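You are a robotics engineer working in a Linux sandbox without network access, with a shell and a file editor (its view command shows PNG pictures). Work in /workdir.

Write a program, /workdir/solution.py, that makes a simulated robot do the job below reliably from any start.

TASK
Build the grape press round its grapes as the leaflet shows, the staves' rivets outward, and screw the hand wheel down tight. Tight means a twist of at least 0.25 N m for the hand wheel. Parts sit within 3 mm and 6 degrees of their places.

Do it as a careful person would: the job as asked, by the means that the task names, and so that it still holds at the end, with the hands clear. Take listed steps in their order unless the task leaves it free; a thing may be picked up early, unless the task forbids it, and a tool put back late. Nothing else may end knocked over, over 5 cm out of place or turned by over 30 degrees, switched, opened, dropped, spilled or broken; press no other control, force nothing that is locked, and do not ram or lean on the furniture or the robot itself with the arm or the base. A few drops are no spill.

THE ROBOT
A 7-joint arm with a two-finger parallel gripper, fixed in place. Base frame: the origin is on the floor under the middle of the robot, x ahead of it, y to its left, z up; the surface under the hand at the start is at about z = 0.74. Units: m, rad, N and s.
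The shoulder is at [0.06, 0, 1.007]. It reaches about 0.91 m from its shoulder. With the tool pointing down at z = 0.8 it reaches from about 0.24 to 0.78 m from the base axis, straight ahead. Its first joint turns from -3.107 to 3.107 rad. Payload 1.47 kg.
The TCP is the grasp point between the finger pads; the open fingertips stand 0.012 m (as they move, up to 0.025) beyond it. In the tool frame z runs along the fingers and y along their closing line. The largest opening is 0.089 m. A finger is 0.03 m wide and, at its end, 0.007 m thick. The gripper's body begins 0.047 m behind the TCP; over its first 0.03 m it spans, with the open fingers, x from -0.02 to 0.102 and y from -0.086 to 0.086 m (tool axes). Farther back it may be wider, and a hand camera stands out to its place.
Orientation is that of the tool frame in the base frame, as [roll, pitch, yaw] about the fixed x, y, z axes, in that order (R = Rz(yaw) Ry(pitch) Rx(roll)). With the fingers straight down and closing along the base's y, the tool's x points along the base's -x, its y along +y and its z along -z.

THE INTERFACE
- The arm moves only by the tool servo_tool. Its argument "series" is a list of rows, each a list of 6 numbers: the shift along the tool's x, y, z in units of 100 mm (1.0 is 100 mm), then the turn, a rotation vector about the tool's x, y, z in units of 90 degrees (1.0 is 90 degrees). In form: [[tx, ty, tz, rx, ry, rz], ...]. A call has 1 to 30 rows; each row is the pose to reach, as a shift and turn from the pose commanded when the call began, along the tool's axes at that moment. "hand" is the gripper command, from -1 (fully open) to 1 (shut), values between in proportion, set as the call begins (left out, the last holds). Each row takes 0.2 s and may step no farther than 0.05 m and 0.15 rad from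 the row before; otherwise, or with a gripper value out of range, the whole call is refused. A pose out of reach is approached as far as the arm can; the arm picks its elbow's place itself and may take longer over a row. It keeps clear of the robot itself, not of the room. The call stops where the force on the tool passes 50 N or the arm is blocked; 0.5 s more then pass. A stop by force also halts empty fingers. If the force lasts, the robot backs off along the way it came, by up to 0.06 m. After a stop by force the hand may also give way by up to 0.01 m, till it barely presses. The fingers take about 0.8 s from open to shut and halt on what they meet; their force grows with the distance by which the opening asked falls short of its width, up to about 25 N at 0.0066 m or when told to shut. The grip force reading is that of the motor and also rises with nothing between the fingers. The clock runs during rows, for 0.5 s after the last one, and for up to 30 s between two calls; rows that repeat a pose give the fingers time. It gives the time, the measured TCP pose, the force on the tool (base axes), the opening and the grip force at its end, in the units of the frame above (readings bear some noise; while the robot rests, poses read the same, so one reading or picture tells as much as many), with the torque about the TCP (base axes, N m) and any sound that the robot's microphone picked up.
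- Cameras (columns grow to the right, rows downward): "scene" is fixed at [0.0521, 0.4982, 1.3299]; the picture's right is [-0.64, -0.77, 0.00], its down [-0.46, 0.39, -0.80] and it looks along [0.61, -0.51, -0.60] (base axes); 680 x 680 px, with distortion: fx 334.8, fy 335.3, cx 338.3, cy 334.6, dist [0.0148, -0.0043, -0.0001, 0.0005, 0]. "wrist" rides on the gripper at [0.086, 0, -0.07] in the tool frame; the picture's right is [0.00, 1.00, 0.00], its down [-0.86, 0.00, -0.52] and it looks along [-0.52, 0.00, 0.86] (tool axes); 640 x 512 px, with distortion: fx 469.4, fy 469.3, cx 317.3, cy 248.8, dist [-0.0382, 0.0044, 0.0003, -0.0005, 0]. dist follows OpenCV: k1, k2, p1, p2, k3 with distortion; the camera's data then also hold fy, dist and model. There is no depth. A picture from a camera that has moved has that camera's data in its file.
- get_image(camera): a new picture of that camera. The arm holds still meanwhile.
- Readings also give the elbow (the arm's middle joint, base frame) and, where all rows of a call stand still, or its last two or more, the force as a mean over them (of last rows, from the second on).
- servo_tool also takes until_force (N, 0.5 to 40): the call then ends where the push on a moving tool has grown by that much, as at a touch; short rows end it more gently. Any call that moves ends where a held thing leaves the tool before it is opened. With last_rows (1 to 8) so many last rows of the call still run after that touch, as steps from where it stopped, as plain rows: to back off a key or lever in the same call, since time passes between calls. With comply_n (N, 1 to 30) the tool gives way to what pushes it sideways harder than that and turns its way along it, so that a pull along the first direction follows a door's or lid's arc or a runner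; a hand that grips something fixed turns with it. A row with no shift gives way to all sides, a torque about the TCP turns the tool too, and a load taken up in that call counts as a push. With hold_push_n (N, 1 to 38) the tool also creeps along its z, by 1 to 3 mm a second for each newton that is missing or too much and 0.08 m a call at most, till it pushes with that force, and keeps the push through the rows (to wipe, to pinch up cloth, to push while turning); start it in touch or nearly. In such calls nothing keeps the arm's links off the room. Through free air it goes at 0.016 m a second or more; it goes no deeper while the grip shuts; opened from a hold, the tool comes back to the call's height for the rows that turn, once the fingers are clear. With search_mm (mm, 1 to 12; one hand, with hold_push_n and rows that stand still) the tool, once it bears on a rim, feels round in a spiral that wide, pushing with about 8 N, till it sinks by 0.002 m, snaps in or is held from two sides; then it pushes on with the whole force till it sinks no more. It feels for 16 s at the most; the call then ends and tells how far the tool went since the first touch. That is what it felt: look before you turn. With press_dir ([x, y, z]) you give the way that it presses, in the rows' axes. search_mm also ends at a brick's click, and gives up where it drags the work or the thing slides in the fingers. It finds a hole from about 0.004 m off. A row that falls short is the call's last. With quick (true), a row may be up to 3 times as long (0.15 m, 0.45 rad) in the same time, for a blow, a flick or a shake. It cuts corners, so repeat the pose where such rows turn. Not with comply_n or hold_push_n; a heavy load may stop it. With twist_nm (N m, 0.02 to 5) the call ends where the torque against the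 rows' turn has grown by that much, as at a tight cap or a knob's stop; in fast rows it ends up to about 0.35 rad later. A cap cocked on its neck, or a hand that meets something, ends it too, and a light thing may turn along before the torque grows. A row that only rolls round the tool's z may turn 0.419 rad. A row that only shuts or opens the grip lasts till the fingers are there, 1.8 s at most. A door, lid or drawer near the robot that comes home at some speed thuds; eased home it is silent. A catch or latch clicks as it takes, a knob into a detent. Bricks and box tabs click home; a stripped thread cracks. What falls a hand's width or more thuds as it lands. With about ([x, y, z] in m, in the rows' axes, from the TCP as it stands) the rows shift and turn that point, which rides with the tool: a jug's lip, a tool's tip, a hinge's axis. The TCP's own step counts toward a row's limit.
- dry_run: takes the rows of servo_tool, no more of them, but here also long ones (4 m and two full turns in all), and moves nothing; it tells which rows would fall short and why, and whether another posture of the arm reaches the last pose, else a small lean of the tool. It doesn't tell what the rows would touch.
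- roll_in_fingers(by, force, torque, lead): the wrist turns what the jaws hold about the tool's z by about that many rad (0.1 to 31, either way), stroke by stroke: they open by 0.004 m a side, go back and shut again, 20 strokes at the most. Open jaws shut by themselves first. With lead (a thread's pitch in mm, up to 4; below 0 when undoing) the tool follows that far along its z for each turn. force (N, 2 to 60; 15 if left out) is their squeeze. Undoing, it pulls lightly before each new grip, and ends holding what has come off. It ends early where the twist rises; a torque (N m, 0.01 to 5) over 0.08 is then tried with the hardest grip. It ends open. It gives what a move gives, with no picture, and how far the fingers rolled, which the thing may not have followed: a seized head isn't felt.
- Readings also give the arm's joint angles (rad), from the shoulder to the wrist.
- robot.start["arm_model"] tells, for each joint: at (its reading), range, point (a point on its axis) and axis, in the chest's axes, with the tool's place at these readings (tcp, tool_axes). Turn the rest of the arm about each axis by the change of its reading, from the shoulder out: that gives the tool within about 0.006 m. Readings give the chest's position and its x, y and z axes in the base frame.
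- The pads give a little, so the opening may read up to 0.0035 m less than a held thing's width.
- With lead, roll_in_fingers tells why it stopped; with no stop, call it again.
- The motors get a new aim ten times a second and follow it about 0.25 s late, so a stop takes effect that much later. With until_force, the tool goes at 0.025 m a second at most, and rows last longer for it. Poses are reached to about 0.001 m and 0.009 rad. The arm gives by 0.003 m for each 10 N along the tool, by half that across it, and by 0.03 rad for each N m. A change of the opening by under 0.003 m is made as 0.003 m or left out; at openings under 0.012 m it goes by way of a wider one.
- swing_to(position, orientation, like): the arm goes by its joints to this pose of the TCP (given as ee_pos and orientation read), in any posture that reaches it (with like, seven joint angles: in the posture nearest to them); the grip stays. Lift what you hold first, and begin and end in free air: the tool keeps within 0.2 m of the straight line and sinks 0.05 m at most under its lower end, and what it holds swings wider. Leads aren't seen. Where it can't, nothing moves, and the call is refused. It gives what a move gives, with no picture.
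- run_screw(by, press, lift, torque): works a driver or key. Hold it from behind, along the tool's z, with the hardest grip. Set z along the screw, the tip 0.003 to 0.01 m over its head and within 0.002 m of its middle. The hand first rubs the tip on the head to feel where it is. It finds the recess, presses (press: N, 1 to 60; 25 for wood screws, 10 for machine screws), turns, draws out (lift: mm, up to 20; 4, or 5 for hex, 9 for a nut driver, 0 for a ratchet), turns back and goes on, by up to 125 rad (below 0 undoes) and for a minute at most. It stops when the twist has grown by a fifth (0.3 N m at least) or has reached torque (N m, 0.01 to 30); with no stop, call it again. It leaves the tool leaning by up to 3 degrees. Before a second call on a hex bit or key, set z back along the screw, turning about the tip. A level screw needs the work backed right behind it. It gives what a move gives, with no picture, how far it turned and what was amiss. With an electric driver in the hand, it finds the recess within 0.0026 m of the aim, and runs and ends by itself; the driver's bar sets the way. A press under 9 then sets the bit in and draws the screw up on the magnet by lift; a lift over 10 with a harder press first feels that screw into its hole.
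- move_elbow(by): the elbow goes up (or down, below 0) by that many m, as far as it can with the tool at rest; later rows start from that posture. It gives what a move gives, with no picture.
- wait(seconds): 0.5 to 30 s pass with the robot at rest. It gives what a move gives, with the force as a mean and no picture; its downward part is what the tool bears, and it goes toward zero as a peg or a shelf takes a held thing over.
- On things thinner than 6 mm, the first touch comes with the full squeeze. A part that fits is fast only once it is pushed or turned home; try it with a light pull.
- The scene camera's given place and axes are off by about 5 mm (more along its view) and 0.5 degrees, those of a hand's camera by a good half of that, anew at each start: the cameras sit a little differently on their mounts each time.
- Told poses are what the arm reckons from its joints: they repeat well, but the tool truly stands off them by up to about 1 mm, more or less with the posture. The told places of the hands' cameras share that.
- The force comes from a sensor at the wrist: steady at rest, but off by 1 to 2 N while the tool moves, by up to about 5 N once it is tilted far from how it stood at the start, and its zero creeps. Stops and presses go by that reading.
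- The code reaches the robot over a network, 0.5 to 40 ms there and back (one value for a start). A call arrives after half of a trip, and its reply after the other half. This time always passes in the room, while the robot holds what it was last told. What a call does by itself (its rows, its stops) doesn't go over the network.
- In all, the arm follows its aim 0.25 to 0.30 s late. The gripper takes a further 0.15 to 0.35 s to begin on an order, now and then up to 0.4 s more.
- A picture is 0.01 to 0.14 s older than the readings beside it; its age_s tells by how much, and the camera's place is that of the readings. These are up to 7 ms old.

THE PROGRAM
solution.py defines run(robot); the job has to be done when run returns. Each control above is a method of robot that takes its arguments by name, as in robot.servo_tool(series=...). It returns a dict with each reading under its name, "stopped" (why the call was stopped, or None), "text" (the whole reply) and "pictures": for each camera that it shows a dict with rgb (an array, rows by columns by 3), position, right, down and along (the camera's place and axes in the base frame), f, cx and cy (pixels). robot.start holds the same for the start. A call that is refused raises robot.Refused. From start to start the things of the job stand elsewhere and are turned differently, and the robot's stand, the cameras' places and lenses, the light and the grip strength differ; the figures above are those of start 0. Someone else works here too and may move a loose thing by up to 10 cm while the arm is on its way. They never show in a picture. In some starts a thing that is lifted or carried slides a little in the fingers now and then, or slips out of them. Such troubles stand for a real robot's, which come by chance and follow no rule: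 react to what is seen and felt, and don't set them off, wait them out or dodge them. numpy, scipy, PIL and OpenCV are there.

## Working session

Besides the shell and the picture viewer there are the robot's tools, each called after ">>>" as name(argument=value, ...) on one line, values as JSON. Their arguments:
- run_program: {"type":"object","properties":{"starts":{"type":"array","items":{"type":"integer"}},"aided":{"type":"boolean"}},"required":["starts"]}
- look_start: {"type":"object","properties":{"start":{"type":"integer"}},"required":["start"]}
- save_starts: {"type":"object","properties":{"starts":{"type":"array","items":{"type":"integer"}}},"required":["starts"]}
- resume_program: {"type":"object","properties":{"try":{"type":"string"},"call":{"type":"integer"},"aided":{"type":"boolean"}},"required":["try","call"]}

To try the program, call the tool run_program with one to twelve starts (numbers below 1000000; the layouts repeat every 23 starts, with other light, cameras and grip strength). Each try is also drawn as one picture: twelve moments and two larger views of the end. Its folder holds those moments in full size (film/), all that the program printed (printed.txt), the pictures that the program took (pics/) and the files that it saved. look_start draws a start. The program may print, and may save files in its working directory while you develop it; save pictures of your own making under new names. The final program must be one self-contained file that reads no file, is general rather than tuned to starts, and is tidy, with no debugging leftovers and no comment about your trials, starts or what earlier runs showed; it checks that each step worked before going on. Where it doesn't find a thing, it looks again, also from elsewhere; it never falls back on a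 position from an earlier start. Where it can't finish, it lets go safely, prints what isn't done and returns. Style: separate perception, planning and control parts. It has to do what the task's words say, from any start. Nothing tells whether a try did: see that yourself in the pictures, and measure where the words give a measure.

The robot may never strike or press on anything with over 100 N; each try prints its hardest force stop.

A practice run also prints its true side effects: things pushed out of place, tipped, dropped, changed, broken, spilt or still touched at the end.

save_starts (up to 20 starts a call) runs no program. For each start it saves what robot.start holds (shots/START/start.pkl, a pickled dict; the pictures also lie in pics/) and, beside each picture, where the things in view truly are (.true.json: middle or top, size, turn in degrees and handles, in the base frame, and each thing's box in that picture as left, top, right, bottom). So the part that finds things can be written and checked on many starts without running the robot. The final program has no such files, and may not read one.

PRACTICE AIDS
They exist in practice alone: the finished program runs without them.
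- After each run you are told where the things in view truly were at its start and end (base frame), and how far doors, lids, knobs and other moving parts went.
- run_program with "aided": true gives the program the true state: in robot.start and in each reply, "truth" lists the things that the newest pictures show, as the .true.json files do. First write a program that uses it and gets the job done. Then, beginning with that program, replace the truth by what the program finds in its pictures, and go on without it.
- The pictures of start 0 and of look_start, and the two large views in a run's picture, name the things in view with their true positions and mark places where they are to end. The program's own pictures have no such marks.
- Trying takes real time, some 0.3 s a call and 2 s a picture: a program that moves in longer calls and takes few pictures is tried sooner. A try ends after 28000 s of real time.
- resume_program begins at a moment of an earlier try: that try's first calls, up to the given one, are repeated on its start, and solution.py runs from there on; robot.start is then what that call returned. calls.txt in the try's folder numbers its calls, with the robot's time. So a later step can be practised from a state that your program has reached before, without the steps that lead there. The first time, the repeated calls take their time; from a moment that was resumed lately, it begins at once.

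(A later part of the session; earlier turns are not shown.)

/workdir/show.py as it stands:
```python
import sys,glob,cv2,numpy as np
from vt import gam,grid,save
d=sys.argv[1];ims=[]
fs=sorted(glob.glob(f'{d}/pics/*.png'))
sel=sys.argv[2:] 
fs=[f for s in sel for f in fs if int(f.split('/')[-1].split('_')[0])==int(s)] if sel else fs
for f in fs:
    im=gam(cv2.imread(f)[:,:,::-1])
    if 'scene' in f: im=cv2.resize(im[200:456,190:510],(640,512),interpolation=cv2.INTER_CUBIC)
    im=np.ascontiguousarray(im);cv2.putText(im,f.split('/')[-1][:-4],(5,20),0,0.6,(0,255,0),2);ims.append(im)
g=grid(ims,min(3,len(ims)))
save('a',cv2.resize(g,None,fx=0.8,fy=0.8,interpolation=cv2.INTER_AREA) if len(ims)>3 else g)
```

>>> resume_program(try="008_start0", call=306)

```text
start 0: the program ran to its end; ended at 555 s after 156 calls; force stops 0; side effects: none; picture: runs/009_start0/film.png
truly, at the start (base frame, m): oak stave middle [0.591, 0.344, 0.807], turned 85.0 degrees; oak stave middle [0.586, 0.294, 0.807], turned 85.0 degrees; oak stave middle [0.581, 0.244, 0.807], turned 85.0 degrees; oak stave middle [0.648, 0.339, 0.807], turned 85.0 degrees; oak stave middle [0.644, 0.289, 0.807], turned 85.0 degrees; oak stave middle [0.639, 0.239, 0.807], turned 85.0 degrees; oak stave middle [0.589, -0.093, 0.807], turned -107.0 degrees; oak stave middle [0.575, -0.141, 0.807], turned -107.0 degrees; oak stave middle [0.561, -0.189, 0.807], turned -107.0 degrees; oak stave middle [0.645, -0.11, 0.807], turned -107.0 degrees; oak stave middle [0.631, -0.158, 0.807], turned -107.0 degrees; oak stave middle [0.616, -0.206, 0.807], turned -107.0 degrees; press hoop middle [0.414, 0.199, 0.748], turned 106.0 degrees; half plate middle [0.374, -0.05, 0.758],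 turned 41.0 degrees; dark block middle [0.564, -0.414, 0.752], turned 132.0 degrees; half plate middle [0.449, -0.195, 0.758], turned -177.0 degrees
truly, at the end (base frame, m): oak stave middle [0.515, 0.11, 0.831], turned 121.0 degrees; oak stave middle [0.49, 0.084, 0.831], turned 151.0 degrees; oak stave middle [0.481, 0.05, 0.831], turned 180.0 degrees; oak stave middle [0.61, 0.085, 0.831], turned 30.0 degrees; oak stave middle [0.585, 0.11, 0.831], turned 60.0 degrees; oak stave middle [0.55, 0.12, 0.831], turned 90.0 degrees; oak stave middle [0.491, 0.016, 0.831], turned -150.0 degrees; oak stave middle [0.515, -0.01, 0.831], turned -120.0 degrees; oak stave middle [0.55, -0.02, 0.831], turned -90.0 degrees; oak stave middle [0.585, -0.01, 0.831], turned -60.0 degrees; oak stave middle [0.61, 0.016, 0.831], turned -29.0 degrees; oak stave middle [0.619, 0.05, 0.831], turned 1.0 degrees; press hoop middle [0.552, 0.049, 0.864], turned 91.0 degrees; half plate middle [0.554, 0.08, 0.864], turned 88.0 degrees; dark block middle [0.678, -0.264, 0.752], turned 34.0 degrees; half plate middle [0.549, 0.016, 0.864], turned -92.0 degrees
0.079] 539.3 F [0.0, 0.0, -0.1] [0.01, 0.01, 0.0] 0.0337 25.1
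go [0.5497 0.0478 0.9723] err [0.4 0.7 0.2] [-5.  5.  2.] None [0.316, 0.079, -0.222, 1.934, 0.014, 1.136, 0.077] 540.8 F [0.1, 0.0, -0.3] [0.01, 0.01, 0.01] 0.0337 25.4
go [0.5498 0.0482 0.9723] err [0.4 0.3 0.5] [-5.  3.  2.] None [0.316, 0.079, -0.222, 1.932, 0.014, 1.136, 0.077] 541.6 F [0.4, 0.0, -0.4] [0.02, 0.05, 0.01] 0.0337 25.2
go [0.5497 0.0486 0.9723] err [-0.3  0.9 -0.1] [-5.  5.  2.] None [0.318, 0.077, -0.222, 1.937, 0.014, 1.136, 0.079] 542.3 F [0.2, -0.2, -0.3] [0.04, 0.03, 0.01] 0.0337 24.7
go [0.5497 0.0486 0.9303] err [0.1 0.9 4.2] [-5.  5.  2.] stopped in row 11: the force on the tool changed by as much as was asked; the commanded pose now lies on the row's line, as far along as the tool got [0.312, 0.113, -0.216, 2.004, 0.024, 1.033, 0.072] 545.2 F [-0.3, 0.1, 1.6] [0.02, 0.04, 0.02] 0.0337 24.2 stopped in row 11: the force on the tool changed by as much as was asked; the commanded pose now lies on the row's line, as far along as the tool got
go [0.5498 0.0495 0.9345] err [0. 0. 0.] [ 2.  0. -0.] None [0.312, 0.113, -0.216, 2.004, 0.024, 1.033, 0.072] 546.8 F [-0.1, -0.1, 0.9] [0.02, -0.01, 0.02] 0.0464 0.1 mean force: [0.11, 0.02, 0.88]
go [0.5498 0.0495 1.02  ] err [-0.5 -0.2  0.1] [ 0. -2.  0.] None [0.307, 0.051, -0.211, 1.829, 0.007, 1.269, 0.084] 548.0 F [0.0, 0.3, 0.2] [-0.02, 0.0, 0.01] 0.0464 0.0
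go [0.5498 0.0495 1.02  ] err [-0.2 -0.1  0. ] [0. 0. 0.] None [0.307, 0.052, -0.211, 1.827, 0.007, 1.269, 0.084] 548.7 F [0.0, 0.1, 0.6] [-0.01, 0.01, 0.01] 0.0464 0.1 mean force: [0.03, 0.13, 0.51]
go [0.5933 0.0488 1.02  ] err [-0.6  0.  -0.8] [-1.  2.  0.] None [0.284, 0.199, -0.216, 1.649, 0.045, 1.299, 0.059] 550.2 F [0.2, 0.0, 0.7] [0.02, 0.03, 0.02] 0.0887 0.0
go [0.5933 0.0488 1.034 ] err [-0.2 -0.5 -0.5] [-1.  0.  0.] None [0.283, 0.199, -0.216, 1.611, 0.044, 1.337, 0.059] 550.9 F [0.4, 0.1, 0.6] [0.0, 0.06, 0.01] 0.0887 0.0
go [0.5933 0.0488 1.034 ] err [-0.3 -0.2 -0.7] [-0.  0.  0.] None [0.283, 0.199, -0.216, 1.609, 0.044, 1.339, 0.059] 551.6 F [0.3, 0.2, 0.4] [-0.02, 0.04, 0.01] 0.0887 0.1 mean force: [0.33, 0.06, 0.5]
go [0.5531 0.0919 1.02  ] err [-0.2 -0.  -0.3] [-0. -2. -1.] None [0.257, 0.077, -0.075, 1.798, 0.005, 1.265, -1.321] 554.4 F [0.1, -0.1, 0.8] [0.02, 0.02, 0.01] 0.0887 0.1
go [0.5531 0.0919 1.034 ] err [-0.2 -0.2 -0.5] [-0. -2. -2.] None [0.257, 0.073, -0.075, 1.763, 0.007, 1.304, -1.318] 555.1 F [0.2, -0.2, 0.6] [0.04, 0.03, 0.01] 0.0887 0.1
```

```bash
cd /workdir && python3 - <<'E'
import re
for l in open('runs/009_start0/printed.txt'):
    l=re.sub(r'stopped in row (\d+): the force on the tool changed.*?tool got',r'TOUCH\1',l.strip());l=re.sub(r'mean force.*','',l);print(l[:230])
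E
ls runs/009_start0/pics | grep -E '^[0-9].*wrist.png' | cut -c1-3 | tr '\n' ' '; python3 show.py runs/009_start0 $(ls runs/009_start0/pics | grep -E '^[0-9].*wrist.png' | cut -c1-3 | sed -n 19,33p)
```

```text
PLATE
go [0.5539 0.0919 1.0054] err [ 0.1  0.  -0.3] [ 0.  2. -0.] None [0.182, 0.091, 0.002, 1.822, -0.002, 1.234, -1.319] 388.4 F [-0.1, -0.3, 0.3] [0.06, -0.01, -0.01] 0.0887 0.0 
go [ 0.376  -0.0492  1.    ] err [-1.1  0.6 -1.2] [ 7.  1. -5.] None [0.042, -0.548, -0.166, 2.445, -0.086, 1.241, -0.801] 390.2 F [-0.7, -0.2, 0.4] [0.04, -0.08, 0.0] 0.0356 0.1
go [ 0.376  -0.0492  0.8459] err [-0.5  0.9 -0.6] [ 4.  6. -3.] None [0.047, -0.307, -0.211, 2.733, -0.091, 0.717, -0.817] 391.5 F [-0.7, 0.1, 0.7] [-0.01, -0.09, 0.01] 0.0356 0.1
go [ 0.376  -0.0492  0.7859] err [ 0.1  0.8 -1.6] [ 5.  4. -1.] None [0.068, -0.101, -0.232, 2.779, -0.044, 0.468, -0.857] 392.9 F [-0.1, 0.0, 0.5] [-0.01, -0.01, 0.0] 0.0356 0.1
go [ 0.3759 -0.05    0.7859] err [-0.7  0.6 -1.4] [ 4.  4. -1.] None [0.066, -0.105, -0.232, 2.782, -0.045, 0.466, -0.859] 393.6 F [-0.3, -0.1, 0.6] [0.03, -0.04, -0.01] 0.0356 0.0
go [ 0.3767 -0.0497  0.7859] err [ 0.1  0.7 -1.3] [ 4.  4. -1.] None [0.068, -0.101, -0.232, 2.777, -0.042, 0.466, -0.859] 394.3 F [-0.3, 0.0, 0.3] [0.01, -0.03, 0.0] 0.0356 0.0
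go [ 0.3759 -0.0499  0.7859] err [-0.8  0.9 -1.6] [ 4.  4. -1.] None [0.066, -0.105, -0.232, 2.784, -0.045, 0.466, -0.857] 395.1 F [-0.6, -0.2, 0.4] [0.03, -0.08, 0.0] 0.0356 0.0
go [ 0.3759 -0.0499  0.7859] err [-0.7  0.9 -1.5] [ 4.  4. -1.] None [0.066, -0.106, -0.232, 2.784, -0.047, 0.464, -0.855] 396.8 F [-0.3, 0.0, 0.4] [-0.03, -0.07, 0.0] 0.016 25.0 
go [ 0.3759 -0.0499  0.8159] err [-0.3  0.7 -1.3] [ 5.  2. -1.] None [0.054, -0.213, -0.223, 2.765, -0.077, 0.59, -0.833] 398.2 F [-0.5, -0.1, -0.4] [0.03, -0.06, -0.01] 0.016 25.3
go [ 0.3759 -0.0499  1.01  ] err [-0.8  0.1 -1.4] [ 5.  4. -1.] None [0.045, -0.55, -0.168, 2.417, -0.087, 1.272, -0.805] 399.7 F [-0.3, 0.0, -0.6] [0.02, -0.04, 0.0] 0.016 25.0
go [0.5497 0.0808 1.01  ] err [ 0.2 -0.6 -0.5] [ 2.  1. -3.] None [0.267, 0.066, -0.108, 1.841, 0.009, 1.236, -1.422] 402.4 F [-0.3, 0.2, -0.4] [-0.02, -0.03, 0.0] 0.016 24.3
go [0.5497 0.0808 0.9389] err [-0.3 -0.5 -0.8] [ 2.  1. -3.] None [0.262, 0.115, -0.103, 1.99, 0.016, 1.038, -1.426] 403.5 F [-0.3, -0.2, -0.4] [0.05, -0.03, 0.0] 0.016 24.8
go [0.5501 0.0812 0.9389] err [ 0.2 -0.3 -1.4] [ 2.  1. -3.] None [0.262, 0.119, -0.103, 1.986, 0.016, 1.037, -1.426] 405.0 F [-0.1, -0.1, -0.6] [0.03, 0.0, -0.01] 0.016 25.3
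go [0.5495 0.081  0.9389] err [ 0.7 -0.3 -1.3] [ 2.  1. -3.] None [0.262, 0.117, -0.103, 1.986, 0.016, 1.037, -1.426] 405.8 F [-0.3, -0.2, -0.3] [0.05, -0.04, 0.0] 0.016 24.9
go [0.5491 0.0811 0.9389] err [-0.5 -0.6 -1.4] [ 2.  1. -3.] None [0.262, 0.113, -0.101, 1.993, 0.014, 1.035, -1.424] 406.5 F [-0.3, 0.1, -0.6] [0.01, -0.03, 0.0] 0.016 24.8
go [0.5491 0.0811 0.8869] err [ 0.2 -0.4  3.7] [ 2.  1. -3.] TOUCH14 [0.255, 0.173, -0.096, 2.061, 0.023, 0.908, -1.431] 410.1 F [-0.3, -0.2, 0.8] [0.02, -0.01, 0.01] 0.016 25.0 TOUCH14
go [0.5493 0.0807 0.8906] err [0. 0. 0.] [0. 0. 0.] None [0.257, 0.173, -0.096, 2.061, 0.023, 0.909, -1.431] 411.8 F [-0.3, 0.1, 0.4] [-0.02, -0.03, 0.0] 0.0239 0.1 
go [0.5493 0.0807 1.01  ] err [-0.5 -0.2 -0.2] [ 0. -2. -0.] None [0.25, 0.061, -0.089, 1.847, 0.007, 1.234, -1.419] 413.1 F [-0.3, 0.2, 0.1] [-0.01, -0.03, 0.01] 0.0239 0.1
PLATE
go [0.5493 0.0807 1.01  ] err [-0.4 -0.3 -0.1] [0. 0. 0.] None [0.25, 0.061, -0.089, 1.845, 0.007, 1.236, -1.419] 413.9 F [-0.4, -0.1, 0.4] [0.02, -0.04, 0.0] 0.0239 0.0 
go [ 0.498  -0.0575  1.005 ] err [-0.9 -0.1 -0.9] [-0. -3. -5.] None [0.058, -0.122, -0.178, 2.066, -0.023, 1.194, 0.648] 417.8 F [-0.3, -0.1, 0.1] [0.01, -0.05, 0.01] 0.0239 0.0
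go [ 0.4466 -0.1957  1.    ] err [-0.7 -0.2  0. ] [ 4. -3. -5.] None [-0.251, -0.147, -0.208, 2.103, -0.028, 1.182, 2.648] 421.8 F [0.0, -0.1, 0.3] [0.03, 0.01, 0.01] 0.0347 0.0
go [ 0.4466 -0.1957  0.8459] err [-0.4  0.2 -0.5] [ 4. -2. -2.] None [-0.257, 0.066, -0.215, 2.349, 0.028, 0.728, 2.601] 423.2 F [0.1, -0.2, 0.5] [0.04, 0.01, 0.0] 0.0347 0.0
go [ 0.4466 -0.1957  0.7859] err [-0.7 -0.2 -0.2] [ 4. -3. -2.] None [-0.264, 0.209, -0.202, 2.384, 0.089, 0.553, 2.555] 424.6 F [-0.5, -0.2, 0.6] [0.03, -0.07, 0.01] 0.0347 0.0
go [ 0.4474 -0.1955  0.7859] err [-0.5 -0.5  0.1] [ 4. -3. -2.] None [-0.262, 0.209, -0.202, 2.382, 0.089, 0.555, 2.555] 425.3 F [-0.1, 0.1, 0.3] [-0.02, -0.01, 0.0] 0.0347 0.0
go [ 0.4474 -0.1955  0.7859] err [ 0.2  0.5 -0. ] [ 4. -3. -0.] None [-0.26, 0.209, -0.202, 2.381, 0.089, 0.555, 2.559] 427.1 F [-0.1, 0.0, 0.4] [0.04, -0.04, 0.0] 0.016 24.9 
go [ 0.4474 -0.1955  0.8159] err [-0.3  0.3 -0.1] [ 4. -3. -2.] None [-0.251, 0.134, -0.216, 2.37, 0.056, 0.641, 2.581] 428.4 F [-0.1, -0.1, -0.7] [0.03, 0.0, 0.0] 0.016 25.0
go [ 0.4474 -0.1955  1.01  ] err [-0.8 -0.3 -0.7] [ 4. -3. -2.] None [-0.243, -0.15, -0.215, 2.079, -0.03, 1.208, 2.648] 430.1 F [-0.1, -0.1, -0.6] [0.03, -0.01, 0.01] 0.016 24.5
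go [0.5504 0.0168 1.01  ] err [-0.4 -0.6 -0.1] [ 4. -4.  1.] None [0.031, 0.042, 0.0, 1.868, 0.003, 1.229, 1.592] 432.9 F [0.0, -0.1, -0.2] [0.02, 0.03, 0.0] 0.016 25.0
go [0.5504 0.0168 0.9389] err [-0.7 -0.3 -0.1] [ 5. -4. -1.] None [0.031, 0.093, 0.0, 2.016, 0.005, 1.03, 1.592] 434.0 F [-0.2, 0.0, -0.6] [0.02, -0.02, 0.01] 0.016 24.6
go [0.551  0.0169 0.9389] err [ 0.3  0.2 -0.3] [ 5. -4. -1.] None [0.033, 0.096, 0.0, 2.011, 0.005, 1.031, 1.592] 434.7 F [-0.2, -0.3, -0.2] [0.05, -0.03, 0.0] 0.016 24.5
go [0.55   0.0165 0.9389] err [-0.5  0.3 -0.3] [ 5. -4. -1.] None [0.033, 0.093, 0.0, 2.018, 0.005, 1.03, 1.592] 435.4 F [-0.3, -0.2, -0.2] [0.04, -0.04, 0.0] 0.016 25.1
go [0.5508 0.0163 0.9389] err [-0.2 -0.3  0.5] [ 5. -4. -1.] None [0.031, 0.094, 0.0, 2.012, 0.005, 1.033, 1.59] 436.2 F [-0.3, -0.1, -0.3] [0.02, -0.04, 0.0] 0.016 24.6
go [0.5508 0.0163 0.8869] err [0.1 0.4 6.2] [ 5. -4. -1.] TOUCH14 [0.033, 0.152, -0.002, 2.079, 0.005, 0.908, 1.59] 439.7 F [-0.5, 0.0, -0.5] [0.01, -0.07, 0.01] 0.016 24.4 TOUCH14
go [0.5509 0.0167 0.8931] err [-0.5 -0.3 -0.3] [-5.  3.  0.] None [0.035, 0.154, -0.002, 2.077, 0.002, 0.911, 1.595] 441.2 F [-0.2, -0.1, 0.1] [0.02, -0.02, 0.0] 0.0239 0.1 
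go [0.5509 0.0167 1.01  ] err [-0.6 -0.2  0.4] [-5.  1.  0.] None [0.037, 0.045, -0.003, 1.864, 0.0, 1.232, 1.595] 442.4 F [0.1, -0.2, 0.1] [0.03, 0.0, 0.0] 0.0239 0.0
DARK
go [0.5509 0.0167 1.01  ] err [-0.3 -0.2  0.2] [-5.  3.  0.] None [0.037, 0.047, -0.003, 1.861, 0.0, 1.234, 1.595] 443.1 F [-0.3, -0.2, 0.4] [0.05, -0.05, 0.01] 0.0239 0.0 
go [ 0.4511 -0.144   1.005 ] err [-0.5 -0.1  1.2] [-4. -2.  6.] None [-0.075, -0.211, -0.255, 2.143, -0.059, 1.201, -0.305] 446.1 F [-0.1, -0.4, 0.2] [0.06, 0.0, 0.0] 0.0239 0.0
go [ 0.3513 -0.3047  1.    ] err [-0.3  0.2  1.7] [-2.  1.  2.] None [-0.063, -0.239, -0.682, 2.133, -0.162, 1.201, -2.229] 449.0 F [-0.2, -0.1, 0.5] [0.02, -0.03, 0.0] 0.04 0.0
go [ 0.3513 -0.3047  0.8419] err [-0.6 -1.   2.5] [ 0.  2. -2.] None [-0.059, 0.045, -0.752, 2.389, 0.045, 0.721, -2.398] 450.3 F [0.0, 0.0, 0.6] [0.0, -0.01, 0.0] 0.04 0.0
go [ 0.3513 -0.3047  0.7819] err [-0.7 -1.6  1.9] [-2.  2. -2.] None [-0.122, 0.236, -0.668, 2.417, 0.274, 0.555, -2.566] 451.7 F [0.3, -0.1, 0.6] [0.02, 0.04, 0.0] 0.04 0.1
go [ 0.352  -0.3031  0.7819] err [-0.1 -1.2  1.7] [-2.  1. -0.] None [-0.119, 0.234, -0.667, 2.421, 0.274, 0.553, -2.56] 452.4 F [-0.1, -0.1, 0.5] [0.03, -0.02, 0.01] 0.04 0.1
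go [ 0.3513 -0.3035  0.7819] err [ 0.5 -1.   1.7] [-2.  1. -0.] None [-0.119, 0.234, -0.667, 2.419, 0.274, 0.553, -2.56] 453.2 F [-0.2, -0.3, 0.6] [0.05, -0.04, 0.01] 0.04 0.1
go [ 0.3508 -0.3037  0.7819] err [-0.8 -0.8  1.7] [-2.  1. -2.] None [-0.119, 0.232, -0.668, 2.423, 0.272, 0.552, -2.562] 453.9 F [0.1, -0.4, 0.5] [0.06, 0.01, 0.0] 0.04 0.1
go [ 0.3508 -0.3037  0.7819] err [-0.7 -0.8  1.9] [-2.  1. -2.] None [-0.119, 0.23, -0.668, 2.423, 0.272, 0.552, -2.562] 455.6 F [-0.1, -0.2, 0.8] [0.05, 0.01, 0.01] 0.0239 24.8 
go [ 0.3508 -0.3037  0.8119] err [-1.  -0.7  1.6] [-2.  1. -2.] None [-0.086, 0.134, -0.717, 2.417, 0.148, 0.628, -2.471] 457.0 F [-0.1, 0.0, -0.1] [0.01, -0.01, 0.02] 0.0239 25.1
go [ 0.3508 -0.3037  1.01  ] err [-0.   0.2  1.9] [-2.  2. -2.] None [-0.073, -0.248, -0.665, 2.112, -0.164, 1.23, -2.222] 458.6 F [-0.6, -0.4, -0.4] [0.08, -0.1, 0.01] 0.0239 24.8
go [0.5243 0.0725 1.01  ] err [0.2 1.1 0.4] [-7.  2.  2.] None [0.269, -0.021, -0.108, 1.937, -0.009, 1.227, -1.419] 461.3 F [0.3, 0.0, 0.3] [0.04, 0.03, 0.0] 0.0239 25.6
go [0.5243 0.0725 0.9464] err [-0.   0.1 -0.3] [-5.  2.  2.] None [0.264, 0.024, -0.106, 2.073, -0.003, 1.047, -1.424] 462.2 F [-0.1, -0.1, 0.3] [0.02, -0.02, 0.0] 0.0239 25.0
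go [0.5243 0.0725 0.9064] err [-0.4 -0.   0.1] [-5.  2.  2.] None [0.26, 0.072, -0.105, 2.138, 0.003, 0.935, -1.429] 465.0 F [-0.2, -0.1, 0.3] [0.03, -0.03, 0.01] 0.0239 24.8
go [0.5243 0.0725 0.9064] err [-0.5  0.1  0. ] [-5.  2.  2.] None [0.26, 0.072, -0.105, 2.138, 0.003, 0.935, -1.429] 466.4 F [-0.1, -0.3, 0.4] [0.05, -0.02, 0.02] 0.0292 0.1 
go [0.5243 0.0725 1.01  ] err [-0.7  0.1 -0.3] [-5.  2.  2.] None [0.255, -0.024, -0.096, 1.944, -0.009, 1.223, -1.421] 467.5 F [-0.2, 0.1, 0.2] [0.01, -0.02, 0.01] 0.0292 0.1
DARK
go [0.5243 0.0725 1.01  ] err [-0.5  0.1 -0.4] [-5.  4.  2.] None [0.257, -0.023, -0.098, 1.943, -0.007, 1.225, -1.421] 468.3 F [0.3, 0.2, 0.1] [-0.02, 0.04, 0.0] 0.0292 0.1 
go [ 0.5798 -0.432   1.    ] err [0.7 0.9 2.8] [-6.  6.  3.] None [-0.545, 0.977, -0.529, 0.513, 0.426, 1.707, 0.028] 473.2 F [0.1, -0.1, 0.2] [0.03, 0.02, 0.0] 0.04 0.1
go [ 0.5798 -0.432   0.8419] err [ 0.3 -0.1  2.5] [-6.  6.  3.] None [-0.372, 0.934, -0.56, 1.114, 0.463, 1.215, -0.075] 475.3 F [0.1, 0.2, 0.2] [-0.01, 0.02, 0.01] 0.04 0.1
go [ 0.5798 -0.432   0.7819] err [-0.5 -1.3  2.4] [-6.  6.  3.] None [-0.38, 1.007, -0.527, 1.154, 0.487, 1.101, -0.091] 476.8 F [0.2, 0.2, 0.3] [-0.01, 0.03, 0.01] 0.04 0.2
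go [ 0.5803 -0.4308  0.7819] err [ 0.2 -1.1  2.6] [-6.  6.  5.] None [-0.379, 1.007, -0.527, 1.155, 0.487, 1.101, -0.089] 477.5 F [0.2, -0.2, 0.3] [0.04, 0.03, 0.0] 0.04 0.1
go [ 0.5796 -0.4309  0.7819] err [ 0.1 -0.4  2.6] [-6.  6.  5.] None [-0.377, 1.002, -0.527, 1.164, 0.487, 1.098, -0.091] 478.2 F [0.0, 0.1, 0.1] [0.0, 0.0, 0.01] 0.04 0.1
go [ 0.5797 -0.4317  0.7819] err [-0.2 -1.2  2. ] [-4.  8.  3.] None [-0.38, 1.007, -0.527, 1.155, 0.487, 1.101, -0.091] 479.0 F [0.1, 0.1, 0.5] [-0.01, 0.03, 0.0] 0.04 0.0
go [ 0.5797 -0.4317  0.7819] err [-0.2 -1.2  2.1] [-4.  8.  3.] None [-0.38, 1.007, -0.527, 1.155, 0.487, 1.101, -0.091] 480.5 F [-0.1, 0.2, 0.7] [-0.03, 0.02, 0.01] 0.0239 24.9 
go [ 0.5797 -0.4317  0.8119] err [-0.  -0.5  2.7] [-6.  6.  3.] None [-0.379, 0.963, -0.536, 1.143, 0.466, 1.154, -0.08] 481.9 F [0.0, 0.0, -0.3] [0.02, 0.0, 0.0] 0.0239 24.6
go [ 0.5797 -0.4317  1.01  ] err [-1.1  0.1  2.2] [-5. -2.  3.] None [-0.611, 1.033, -0.459, 0.356, 0.398, 1.778, 0.058] 484.3 F [0.0, 0.0, 0.1] [0.0, 0.0, 0.0] 0.0239 24.7
go [0.5758 0.025  1.01  ] err [   1.5 -185.1    0.8] [ -6.   3. 294.] stopped in row 8: the held thing left the tool; the commanded pose is now the measured one [0.223, 0.26, -0.599, 1.639, 0.145, 1.29, 0.867] 486.4 F [-0.1, 0.1, 
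go [0.5758 0.025  0.9464] err [-0.1  0.2  0.5] [-0. -0.  2.] None [0.466, 0.19, -0.443, 1.887, 0.086, 1.087, 1.253] 488.0 F [0.4, 0.0, 0.5] [-0.01, 0.06, 0.01] 0.0 19.3
go [0.5758 0.025  0.9064] err [-0.2 -0.5 -0.1] [1. 0. 4.] None [0.454, 0.237, -0.433, 1.951, 0.113, 0.981, 1.232] 490.8 F [0.2, 0.1, 0.6] [0.0, 0.03, 0.0] 0.0 19.9
go [0.5758 0.025  0.9064] err [-0.1 -0.4  0. ] [1. 0. 4.] None [0.454, 0.237, -0.433, 1.951, 0.113, 0.981, 1.232] 492.5 F [0.2, 0.3, 0.4] [-0.04, 0.04, 0.01] 0.0288 0.0 
go [0.5758 0.025  1.01  ] err [-0.5  0.3 -0.3] [1. 0. 4.] None [0.454, 0.147, -0.435, 1.756, 0.059, 1.255, 1.269] 494.4 F [0.0, 0.1, 0.3] [-0.01, 0.02, 0.01] 0.0288 0.0
CROSS
go [0.5758 0.025  1.01  ] err [-0.6  0.2 -0.4] [1. 0. 4.] None [0.454, 0.147, -0.435, 1.756, 0.059, 1.255, 1.269] 495.2 F [0.2, 0.0, 0.4] [0.01, 0.03, 0.0] 0.0288 0.0 
go [ 0.4654 -0.3607  1.    ] err [ 0.2  0.4 -0.7] [ 4.  1. -2.] None [-0.065, 0.305, -0.77, 1.655, 0.222, 1.274, 0.19] 498.7 F [0.2, 0.1, 0.3] [-0.01, 0.03, 0.01] 0.0547 0.0
go [ 0.4654 -0.3607  0.8292] err [-0.1  0.6 -0.4] [ 3. -0. -2.] None [-0.14, 0.501, -0.651, 1.908, 0.394, 0.864, 0.073] 500.2 F [0.0, -0.1, 0.6] [0.02, 0.0, 0.02] 0.0547 0.1
go [ 0.4654 -0.3607  0.7692] err [-0.3 -0.4 -0.4] [ 1. -1. -0.] None [-0.197, 0.614, -0.574, 1.923, 0.483, 0.744, 0.016] 502.2 F [0.1, 0.1, 0.5] [0.0, 0.03, 0.0] 0.0547 0.1
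go [ 0.4658 -0.3604  0.7692] err [-0.5 -0.7 -0.3] [ 1. -1. -0.] None [-0.197, 0.614, -0.574, 1.923, 0.483, 0.744, 0.016] 502.9 F [0.1, 0.1, 0.5] [-0.02, 0.02, 0.0] 0.0547 0.0
go [ 0.4658 -0.3604  0.7692] err [-0.5 -0.7 -0.3] [ 1. -1. -0.] None [-0.197, 0.614, -0.574, 1.922, 0.483, 0.745, 0.016] 504.6 F [-0.1, 0.0, 0.7] [0.0, 0.03, 0.0] 0.036 24.7 
go [ 0.4658 -0.3604  0.7992] err [-0.9  0.3 -0.7] [ 1. -1. -0.] None [-0.147, 0.562, -0.637, 1.922, 0.459, 0.805, 0.031] 506.0 F [-0.3, 0.0, -0.3] [0.0, -0.02, 0.01] 0.036 25.4
go [ 0.4658 -0.3604  1.02  ] err [-0.7  0.1 -0.1] [ 1. -1. -0.] None [-0.079, 0.288, -0.759, 1.611, 0.206, 1.323, 0.199] 507.7 F [0.4, 0.3, 0.0] [-0.02, 0.06, 0.0] 0.036 24.6
go [0.5501 0.0488 1.02  ] err [-0.3  0.4 -0.3] [4. 0. 2.] None [0.398, 0.049, -0.307, 1.834, 0.019, 1.26, 0.073] 510.5 F [0.0, 0.4, 0.0] [-0.04, -0.01, 0.01] 0.036 24.4
go [0.5501 0.0488 0.9722] err [-0.9  0.2 -0.3] [ 4. -2. -0.] None [0.391, 0.073, -0.302, 1.946, 0.028, 1.126, 0.066] 511.4 F [0.1, 0.1, -0.1] [-0.02, 0.04, 0.0] 0.036 25.5
go [0.5509 0.0485 0.9722] err [-1.1 -0.6 -0.5] [ 4. -2. -0.] None [0.389, 0.075, -0.302, 1.943, 0.03, 1.126, 0.065] 512.2 F [-0.1, 0.1, -0.1] [-0.02, 0.0, 0.0] 0.036 24.2
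go [0.5511 0.0493 0.9722] err [-0.5 -0.3 -0.6] [ 4. -2. -0.] None [0.391, 0.079, -0.302, 1.939, 0.03, 1.126, 0.065] 512.9 F [0.1, -0.1, -0.1] [0.02, 0.02, 0.01] 0.036 24.6
go [0.5505 0.0489 0.9722] err [ 0.  -0.  -0.5] [ 4. -2. -0.] None [0.391, 0.077, -0.302, 1.941, 0.03, 1.126, 0.065] 513.6 F [-0.1, -0.1, 0.1] [0.03, -0.01, 0.01] 0.036 24.9
go [0.5505 0.0489 0.9102] err [-0.3 -0.2  4.5] [ 4. -2. -0.] TOUCH16 [0.38, 0.134, -0.293, 2.042, 0.052, 0.97, 0.049] 517.5 F [0.1, 0.0, 0.6] [0.0, 0.06, 0.01] 0.036 25.0 TOUCH16
go [0.5502 0.0487 0.9147] err [0. 0. 0.] [0. 0. 0.] None [0.38, 0.134, -0.293, 2.042, 0.052, 0.97, 0.049] 519.1 F [0.2, -0.1, 0.7] [0.01, 0.04, 0.01] 0.0461 0.1 
go [0.5502 0.0487 1.02  ] err [-0.7  0.6  0.7] [-5. -0.  1.] None [0.377, 0.047, -0.283, 1.834, 0.012, 1.262, 0.08] 520.4 F [0.0, 0.2, 0.5] [-0.02, 0.02, 0.01] 0.0461 0.2
WASHER
go [0.5502 0.0487 1.02  ] err [-0.6  0.5  0.2] [-5.  2.  1.] None [0.377, 0.049, -0.283, 1.833, 0.012, 1.262, 0.08] 521.1 F [0.2, 0.2, 0.5] [-0.03, 0.03, 0.0] 0.0461 0.1 
go [0.5062 0.4318 1.02  ] err [-0.1  0.4 -0.9] [-5. -4. -0.] None [0.726, 0.543, 0.072, 1.152, -0.044, 1.45, 0.091] 523.6 F [0.2, 0.2, 0.1] [-0.03, 0.01, 0.01] 0.0547 0.0
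go [0.5062 0.4318 0.8273] err [-0.2  0.4  0.3] [-5. -0.  2.] None [0.744, 0.658, 0.035, 1.52, -0.03, 0.967, 0.086] 526.0 F [0.1, 0.1, 0.2] [-0.01, 0.01, 0.01] 0.0547 0.1
go [0.5062 0.4318 0.7673] err [-0.5  0.4 -0.5] [-6.  2.  2.] None [0.744, 0.756, 0.035, 1.545, -0.037, 0.848, 0.091] 527.3 F [-0.1, 0.1, 0.4] [-0.01, 0.0, 0.0] 0.0547 0.2
go [0.5066 0.4315 0.7673] err [-1.   0.7 -0.2] [-6.  2.  2.] None [0.744, 0.754, 0.035, 1.545, -0.037, 0.848, 0.091] 528.0 F [0.1, 0.2, 0.6] [-0.02, 0.02, 0.01] 0.0547 0.1
go [0.5072 0.4311 0.7673] err [-0.8  0.3 -1.4] [-6.  2.  2.] None [0.742, 0.757, 0.035, 1.545, -0.037, 0.846, 0.089] 529.5 F [0.1, 0.3, 0.5] [-0.03, 0.02, 0.01] 0.0547 0.0
go [0.5069 0.4316 0.7673] err [-0.5 -0.2 -1.3] [-6.  2.  2.] None [0.742, 0.757, 0.035, 1.545, -0.037, 0.846, 0.089] 530.2 F [-0.1, 0.2, 0.6] [-0.03, 0.0, 0.0] 0.0547 0.0
go [0.5069 0.4316 0.7673] err [-0.5 -0.2 -1.2] [-6.  2.  2.] None [0.742, 0.756, 0.035, 1.545, -0.037, 0.845, 0.089] 532.0 F [-0.1, 0.5, 0.8] [-0.03, 0.0, 0.01] 0.0337 25.1 
go [0.5069 0.4316 0.7973] err [-0.4  0.4 -0.5] [-5. -0.  2.] None [0.74, 0.705, 0.038, 1.538, -0.035, 0.904, 0.089] 533.3 F [0.2, 0.3, -0.4] [-0.03, 0.03, 0.0] 0.0337 24.9
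go [0.5069 0.4316 1.02  ] err [-0.3  0.6 -1.2] [-6.  2.  2.] None [0.733, 0.548, 0.059, 1.141, -0.033, 1.457, 0.086] 535.8 F [0.2, 0.3, -0.3] [-0.04, 0.04, 0.01] 0.0337 24.9
go [0.5501 0.0488 1.02  ] err [ 0.2  1.5 -0.7] [-3.  5.  2.] None [0.321, 0.056, -0.223, 1.824, 0.009, 1.267, 0.082] 538.4 F [-0.1, 0.0, -0.1] [0.0, -0.02, 0.0] 0.0337 24.9
go [0.5501 0.0488 0.9723] err [ 0.4  1.  -0.2] [-3.  3.  2.] None [0.318, 0.08, -0.222, 1.934, 0.016, 1.134, 0.079] 539.3 F [0.0, 0.0, -0.1] [0.01, 0.01, 0.0] 0.0337 25.1
go [0.5497 0.0478 0.9723] err [0.4 0.7 0.2] [-5.  5.  2.] None [0.316, 0.079, -0.222, 1.934, 0.014, 1.136, 0.077] 540.8 F [0.1, 0.0, -0.3] [0.01, 0.01, 0.01] 0.0337 25.4
go [0.5498 0.0482 0.9723] err [0.4 0.3 0.5] [-5.  3.  2.] None [0.316, 0.079, -0.222, 1.932, 0.014, 1.136, 0.077] 541.6 F [0.4, 0.0, -0.4] [0.02, 0.05, 0.01] 0.0337 25.2
go [0.5497 0.0486 0.9723] err [-0.3  0.9 -0.1] [-5.  5.  2.] None [0.318, 0.077, -0.222, 1.937, 0.014, 1.136, 0.079] 542.3 F [0.2, -0.2, -0.3] [0.04, 0.03, 0.01] 0.0337 24.7
go [0.5497 0.0486 0.9303] err [0.1 0.9 4.2] [-5.  5.  2.] TOUCH11 [0.312, 0.113, -0.216, 2.004, 0.024, 1.033, 0.072] 545.2 F [-0.3, 0.1, 1.6] [0.02, 0.04, 0.02] 0.0337 24.2 TOUCH11
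go [0.5498 0.0495 0.9345] err [0. 0. 0.] [ 2.  0. -0.] None [0.312, 0.113, -0.216, 2.004, 0.024, 1.033, 0.072] 546.8 F [-0.1, -0.1, 0.9] [0.02, -0.01, 0.02] 0.0464 0.1 
go [0.5498 0.0495 1.02  ] err [-0.5 -0.2  0.1] [ 0. -2.  0.] None [0.307, 0.051, -0.211, 1.829, 0.007, 1.269, 0.084] 548.0 F [0.0, 0.3, 0.2] [-0.02, 0.0, 0.01] 0.0464 0.0
go [0.5498 0.0495 1.02  ] err [-0.2 -0.1  0. ] [0. 0. 0.] None [0.307, 0.052, -0.211, 1.827, 0.007, 1.269, 0.084] 548.7 F [0.0, 0.1, 0.6] [-0.01, 0.01, 0.01] 0.0464 0.1 
go [0.5933 0.0488 1.02  ] err [-0.6  0.  -0.8] [-1.  2.  0.] None [0.284, 0.199, -0.216, 1.649, 0.045, 1.299, 0.059] 550.2 F [0.2, 0.0, 0.7] [0.02, 0.03, 0.02] 0.0887 0.0
go [0.5933 0.0488 1.034 ] err [-0.2 -0.5 -0.5] [-1.  0.  0.] None [0.283, 0.199, -0.216, 1.611, 0.044, 1.337, 0.059] 550.9 F [0.4, 0.1, 0.6] [0.0, 0.06, 0.01] 0.0887 0.0
go [0.5933 0.0488 1.034 ] err [-0.3 -0.2 -0.7] [-0.  0.  0.] None [0.283, 0.199, -0.216, 1.609, 0.044, 1.339, 0.059] 551.6 F [0.3, 0.2, 0.4] [-0.02, 0.04, 0.01] 0.0887 0.1 
go [0.5531 0.0919 1.02  ] err [-0.2 -0.  -0.3] [-0. -2. -1.] None [0.257, 0.077, -0.075, 1.798, 0.005, 1.265, -1.321] 554.4 F [0.1, -0.1, 0.8] [0.02, 0.02, 0.01] 0.0887 0.1
go [0.5531 0.0919 1.034 ] err [-0.2 -0.2 -0.5] [-0. -2. -2.] None [0.257, 0.073, -0.075, 1.763, 0.007, 1.304, -1.318] 555.1 F [0.2, -0.2, 0.6] [0.04, 0.03, 0.01] 0.0887 0.1
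347 351 357 359 363 368 370 372 374 380 384 386 389 394 396 398 400 406 412 414 417 419 421 423 425 430 436 438 441 443 445 447 449 454 458 460 463 468 470 472 474 479 485 487 490 495 497 499 501 505 510 
```

View /workdir/v/a.png

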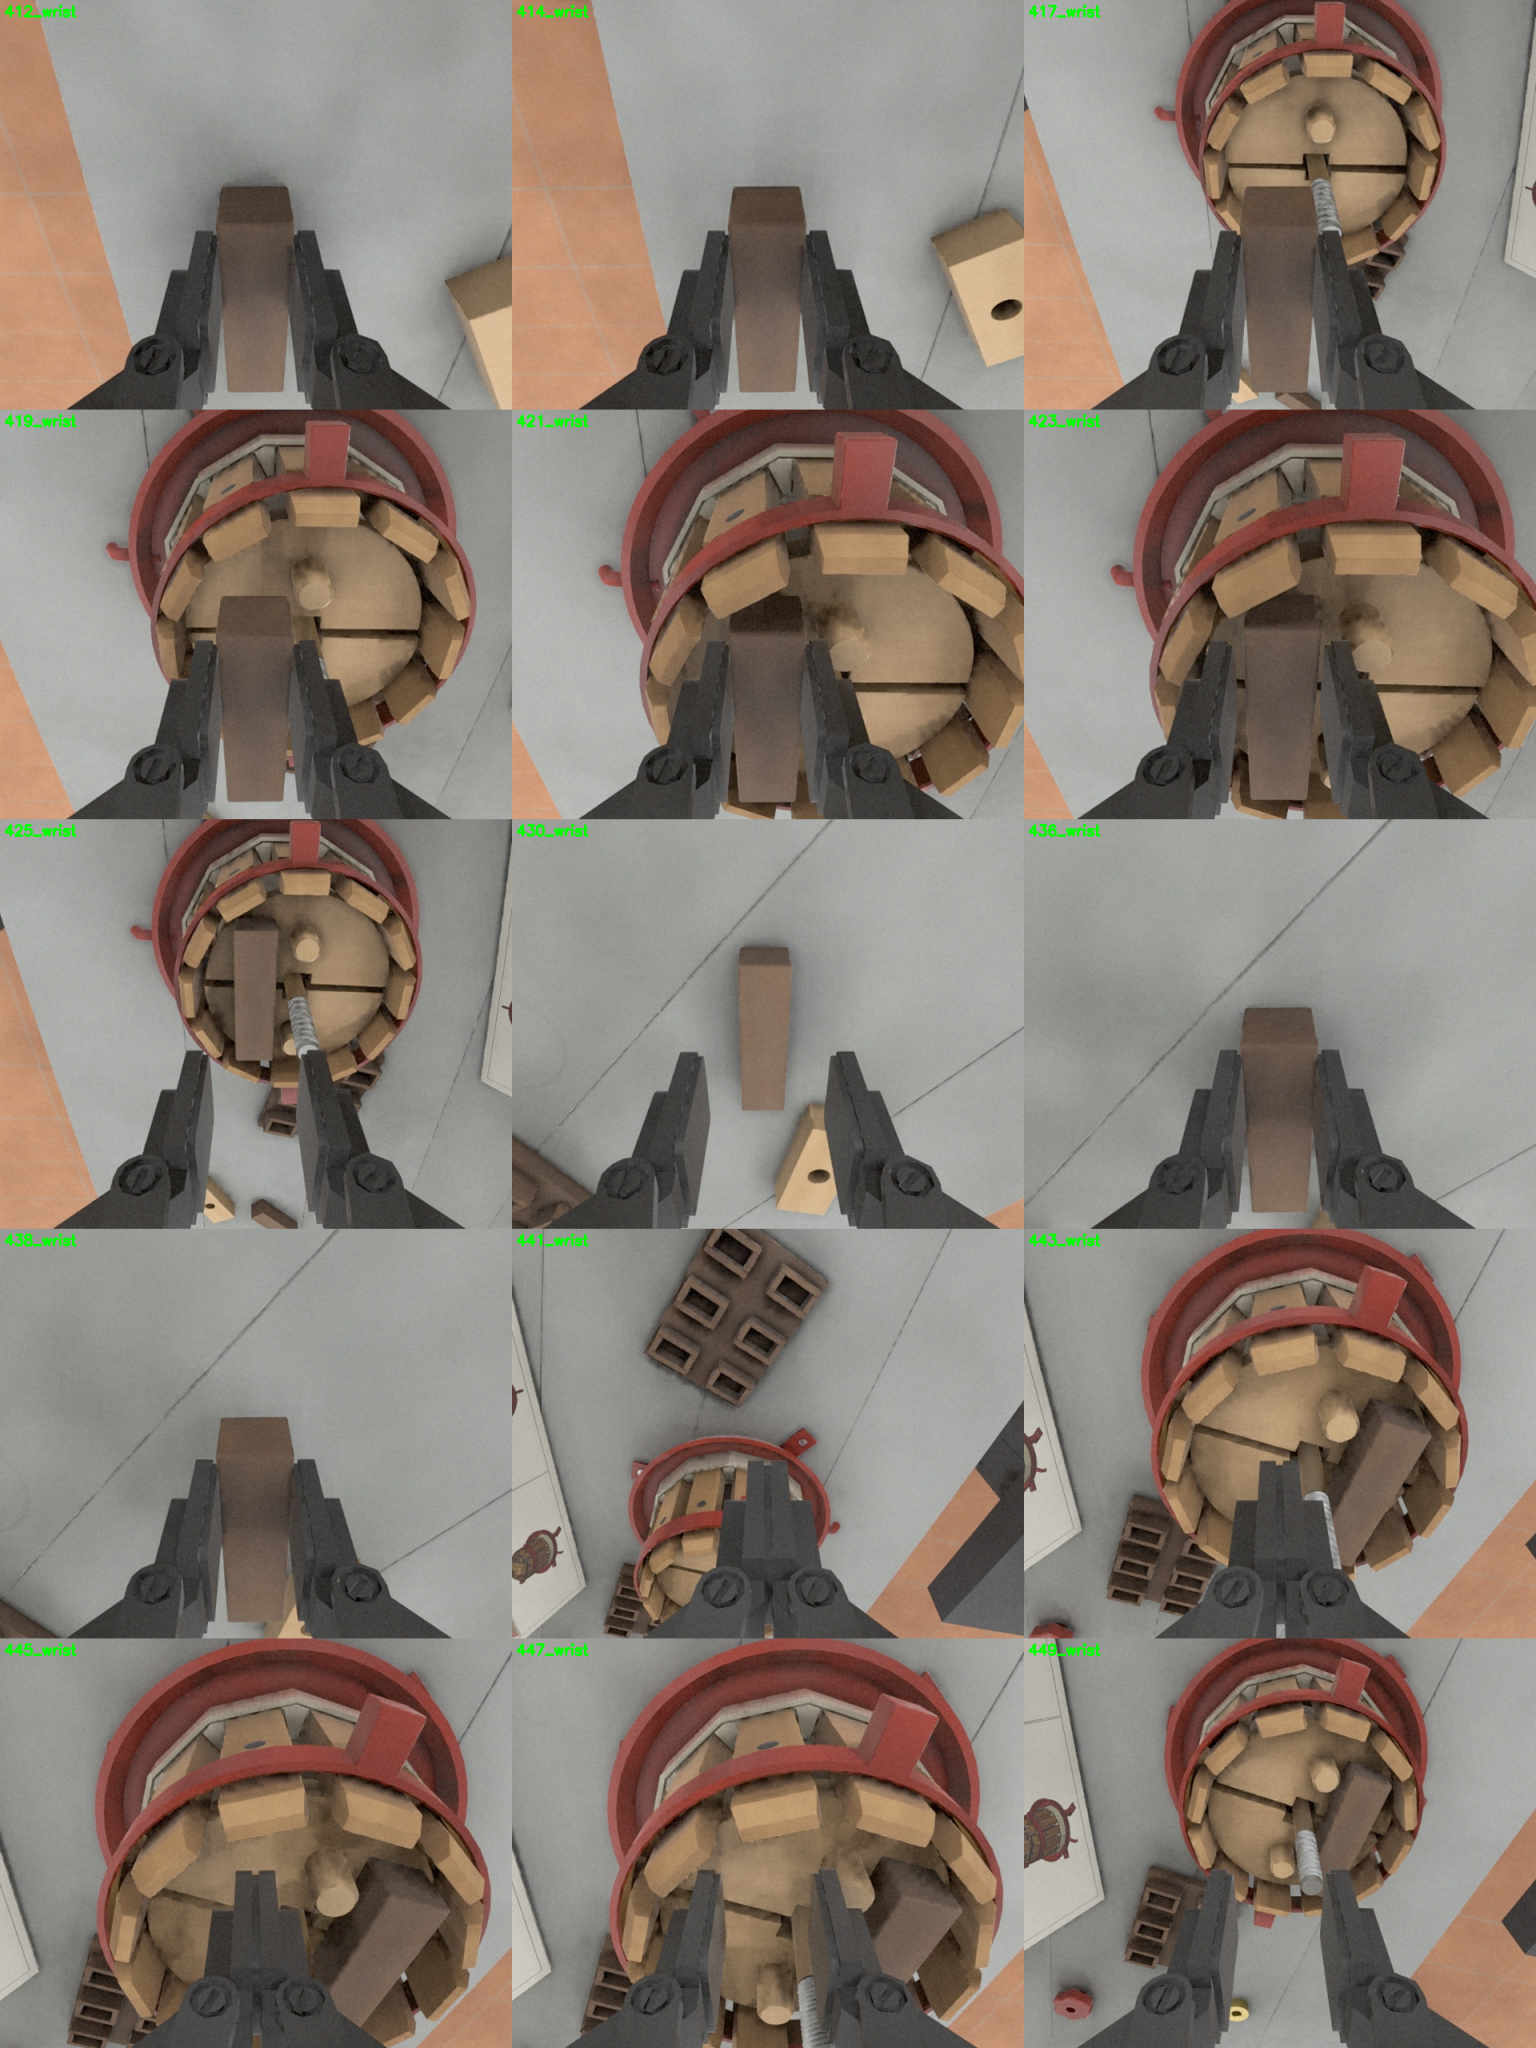

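```bash
cd /workdir && python3 show.py runs/009_start0 351 357 359 363 368 370 380 384 386 394 396 398; grep -n "" runs/009_start0/calls.txt | awk '$2>479 && $2<488'
```

```text
390:390 480.5 s servo_tool
391:391 480.5 s get_image
392:392 481.9 s servo_tool
393:393 481.9 s get_image
394:394 484.3 s servo_tool
395:395 486.4 s servo_tool
396:396 486.5 s get_image
```

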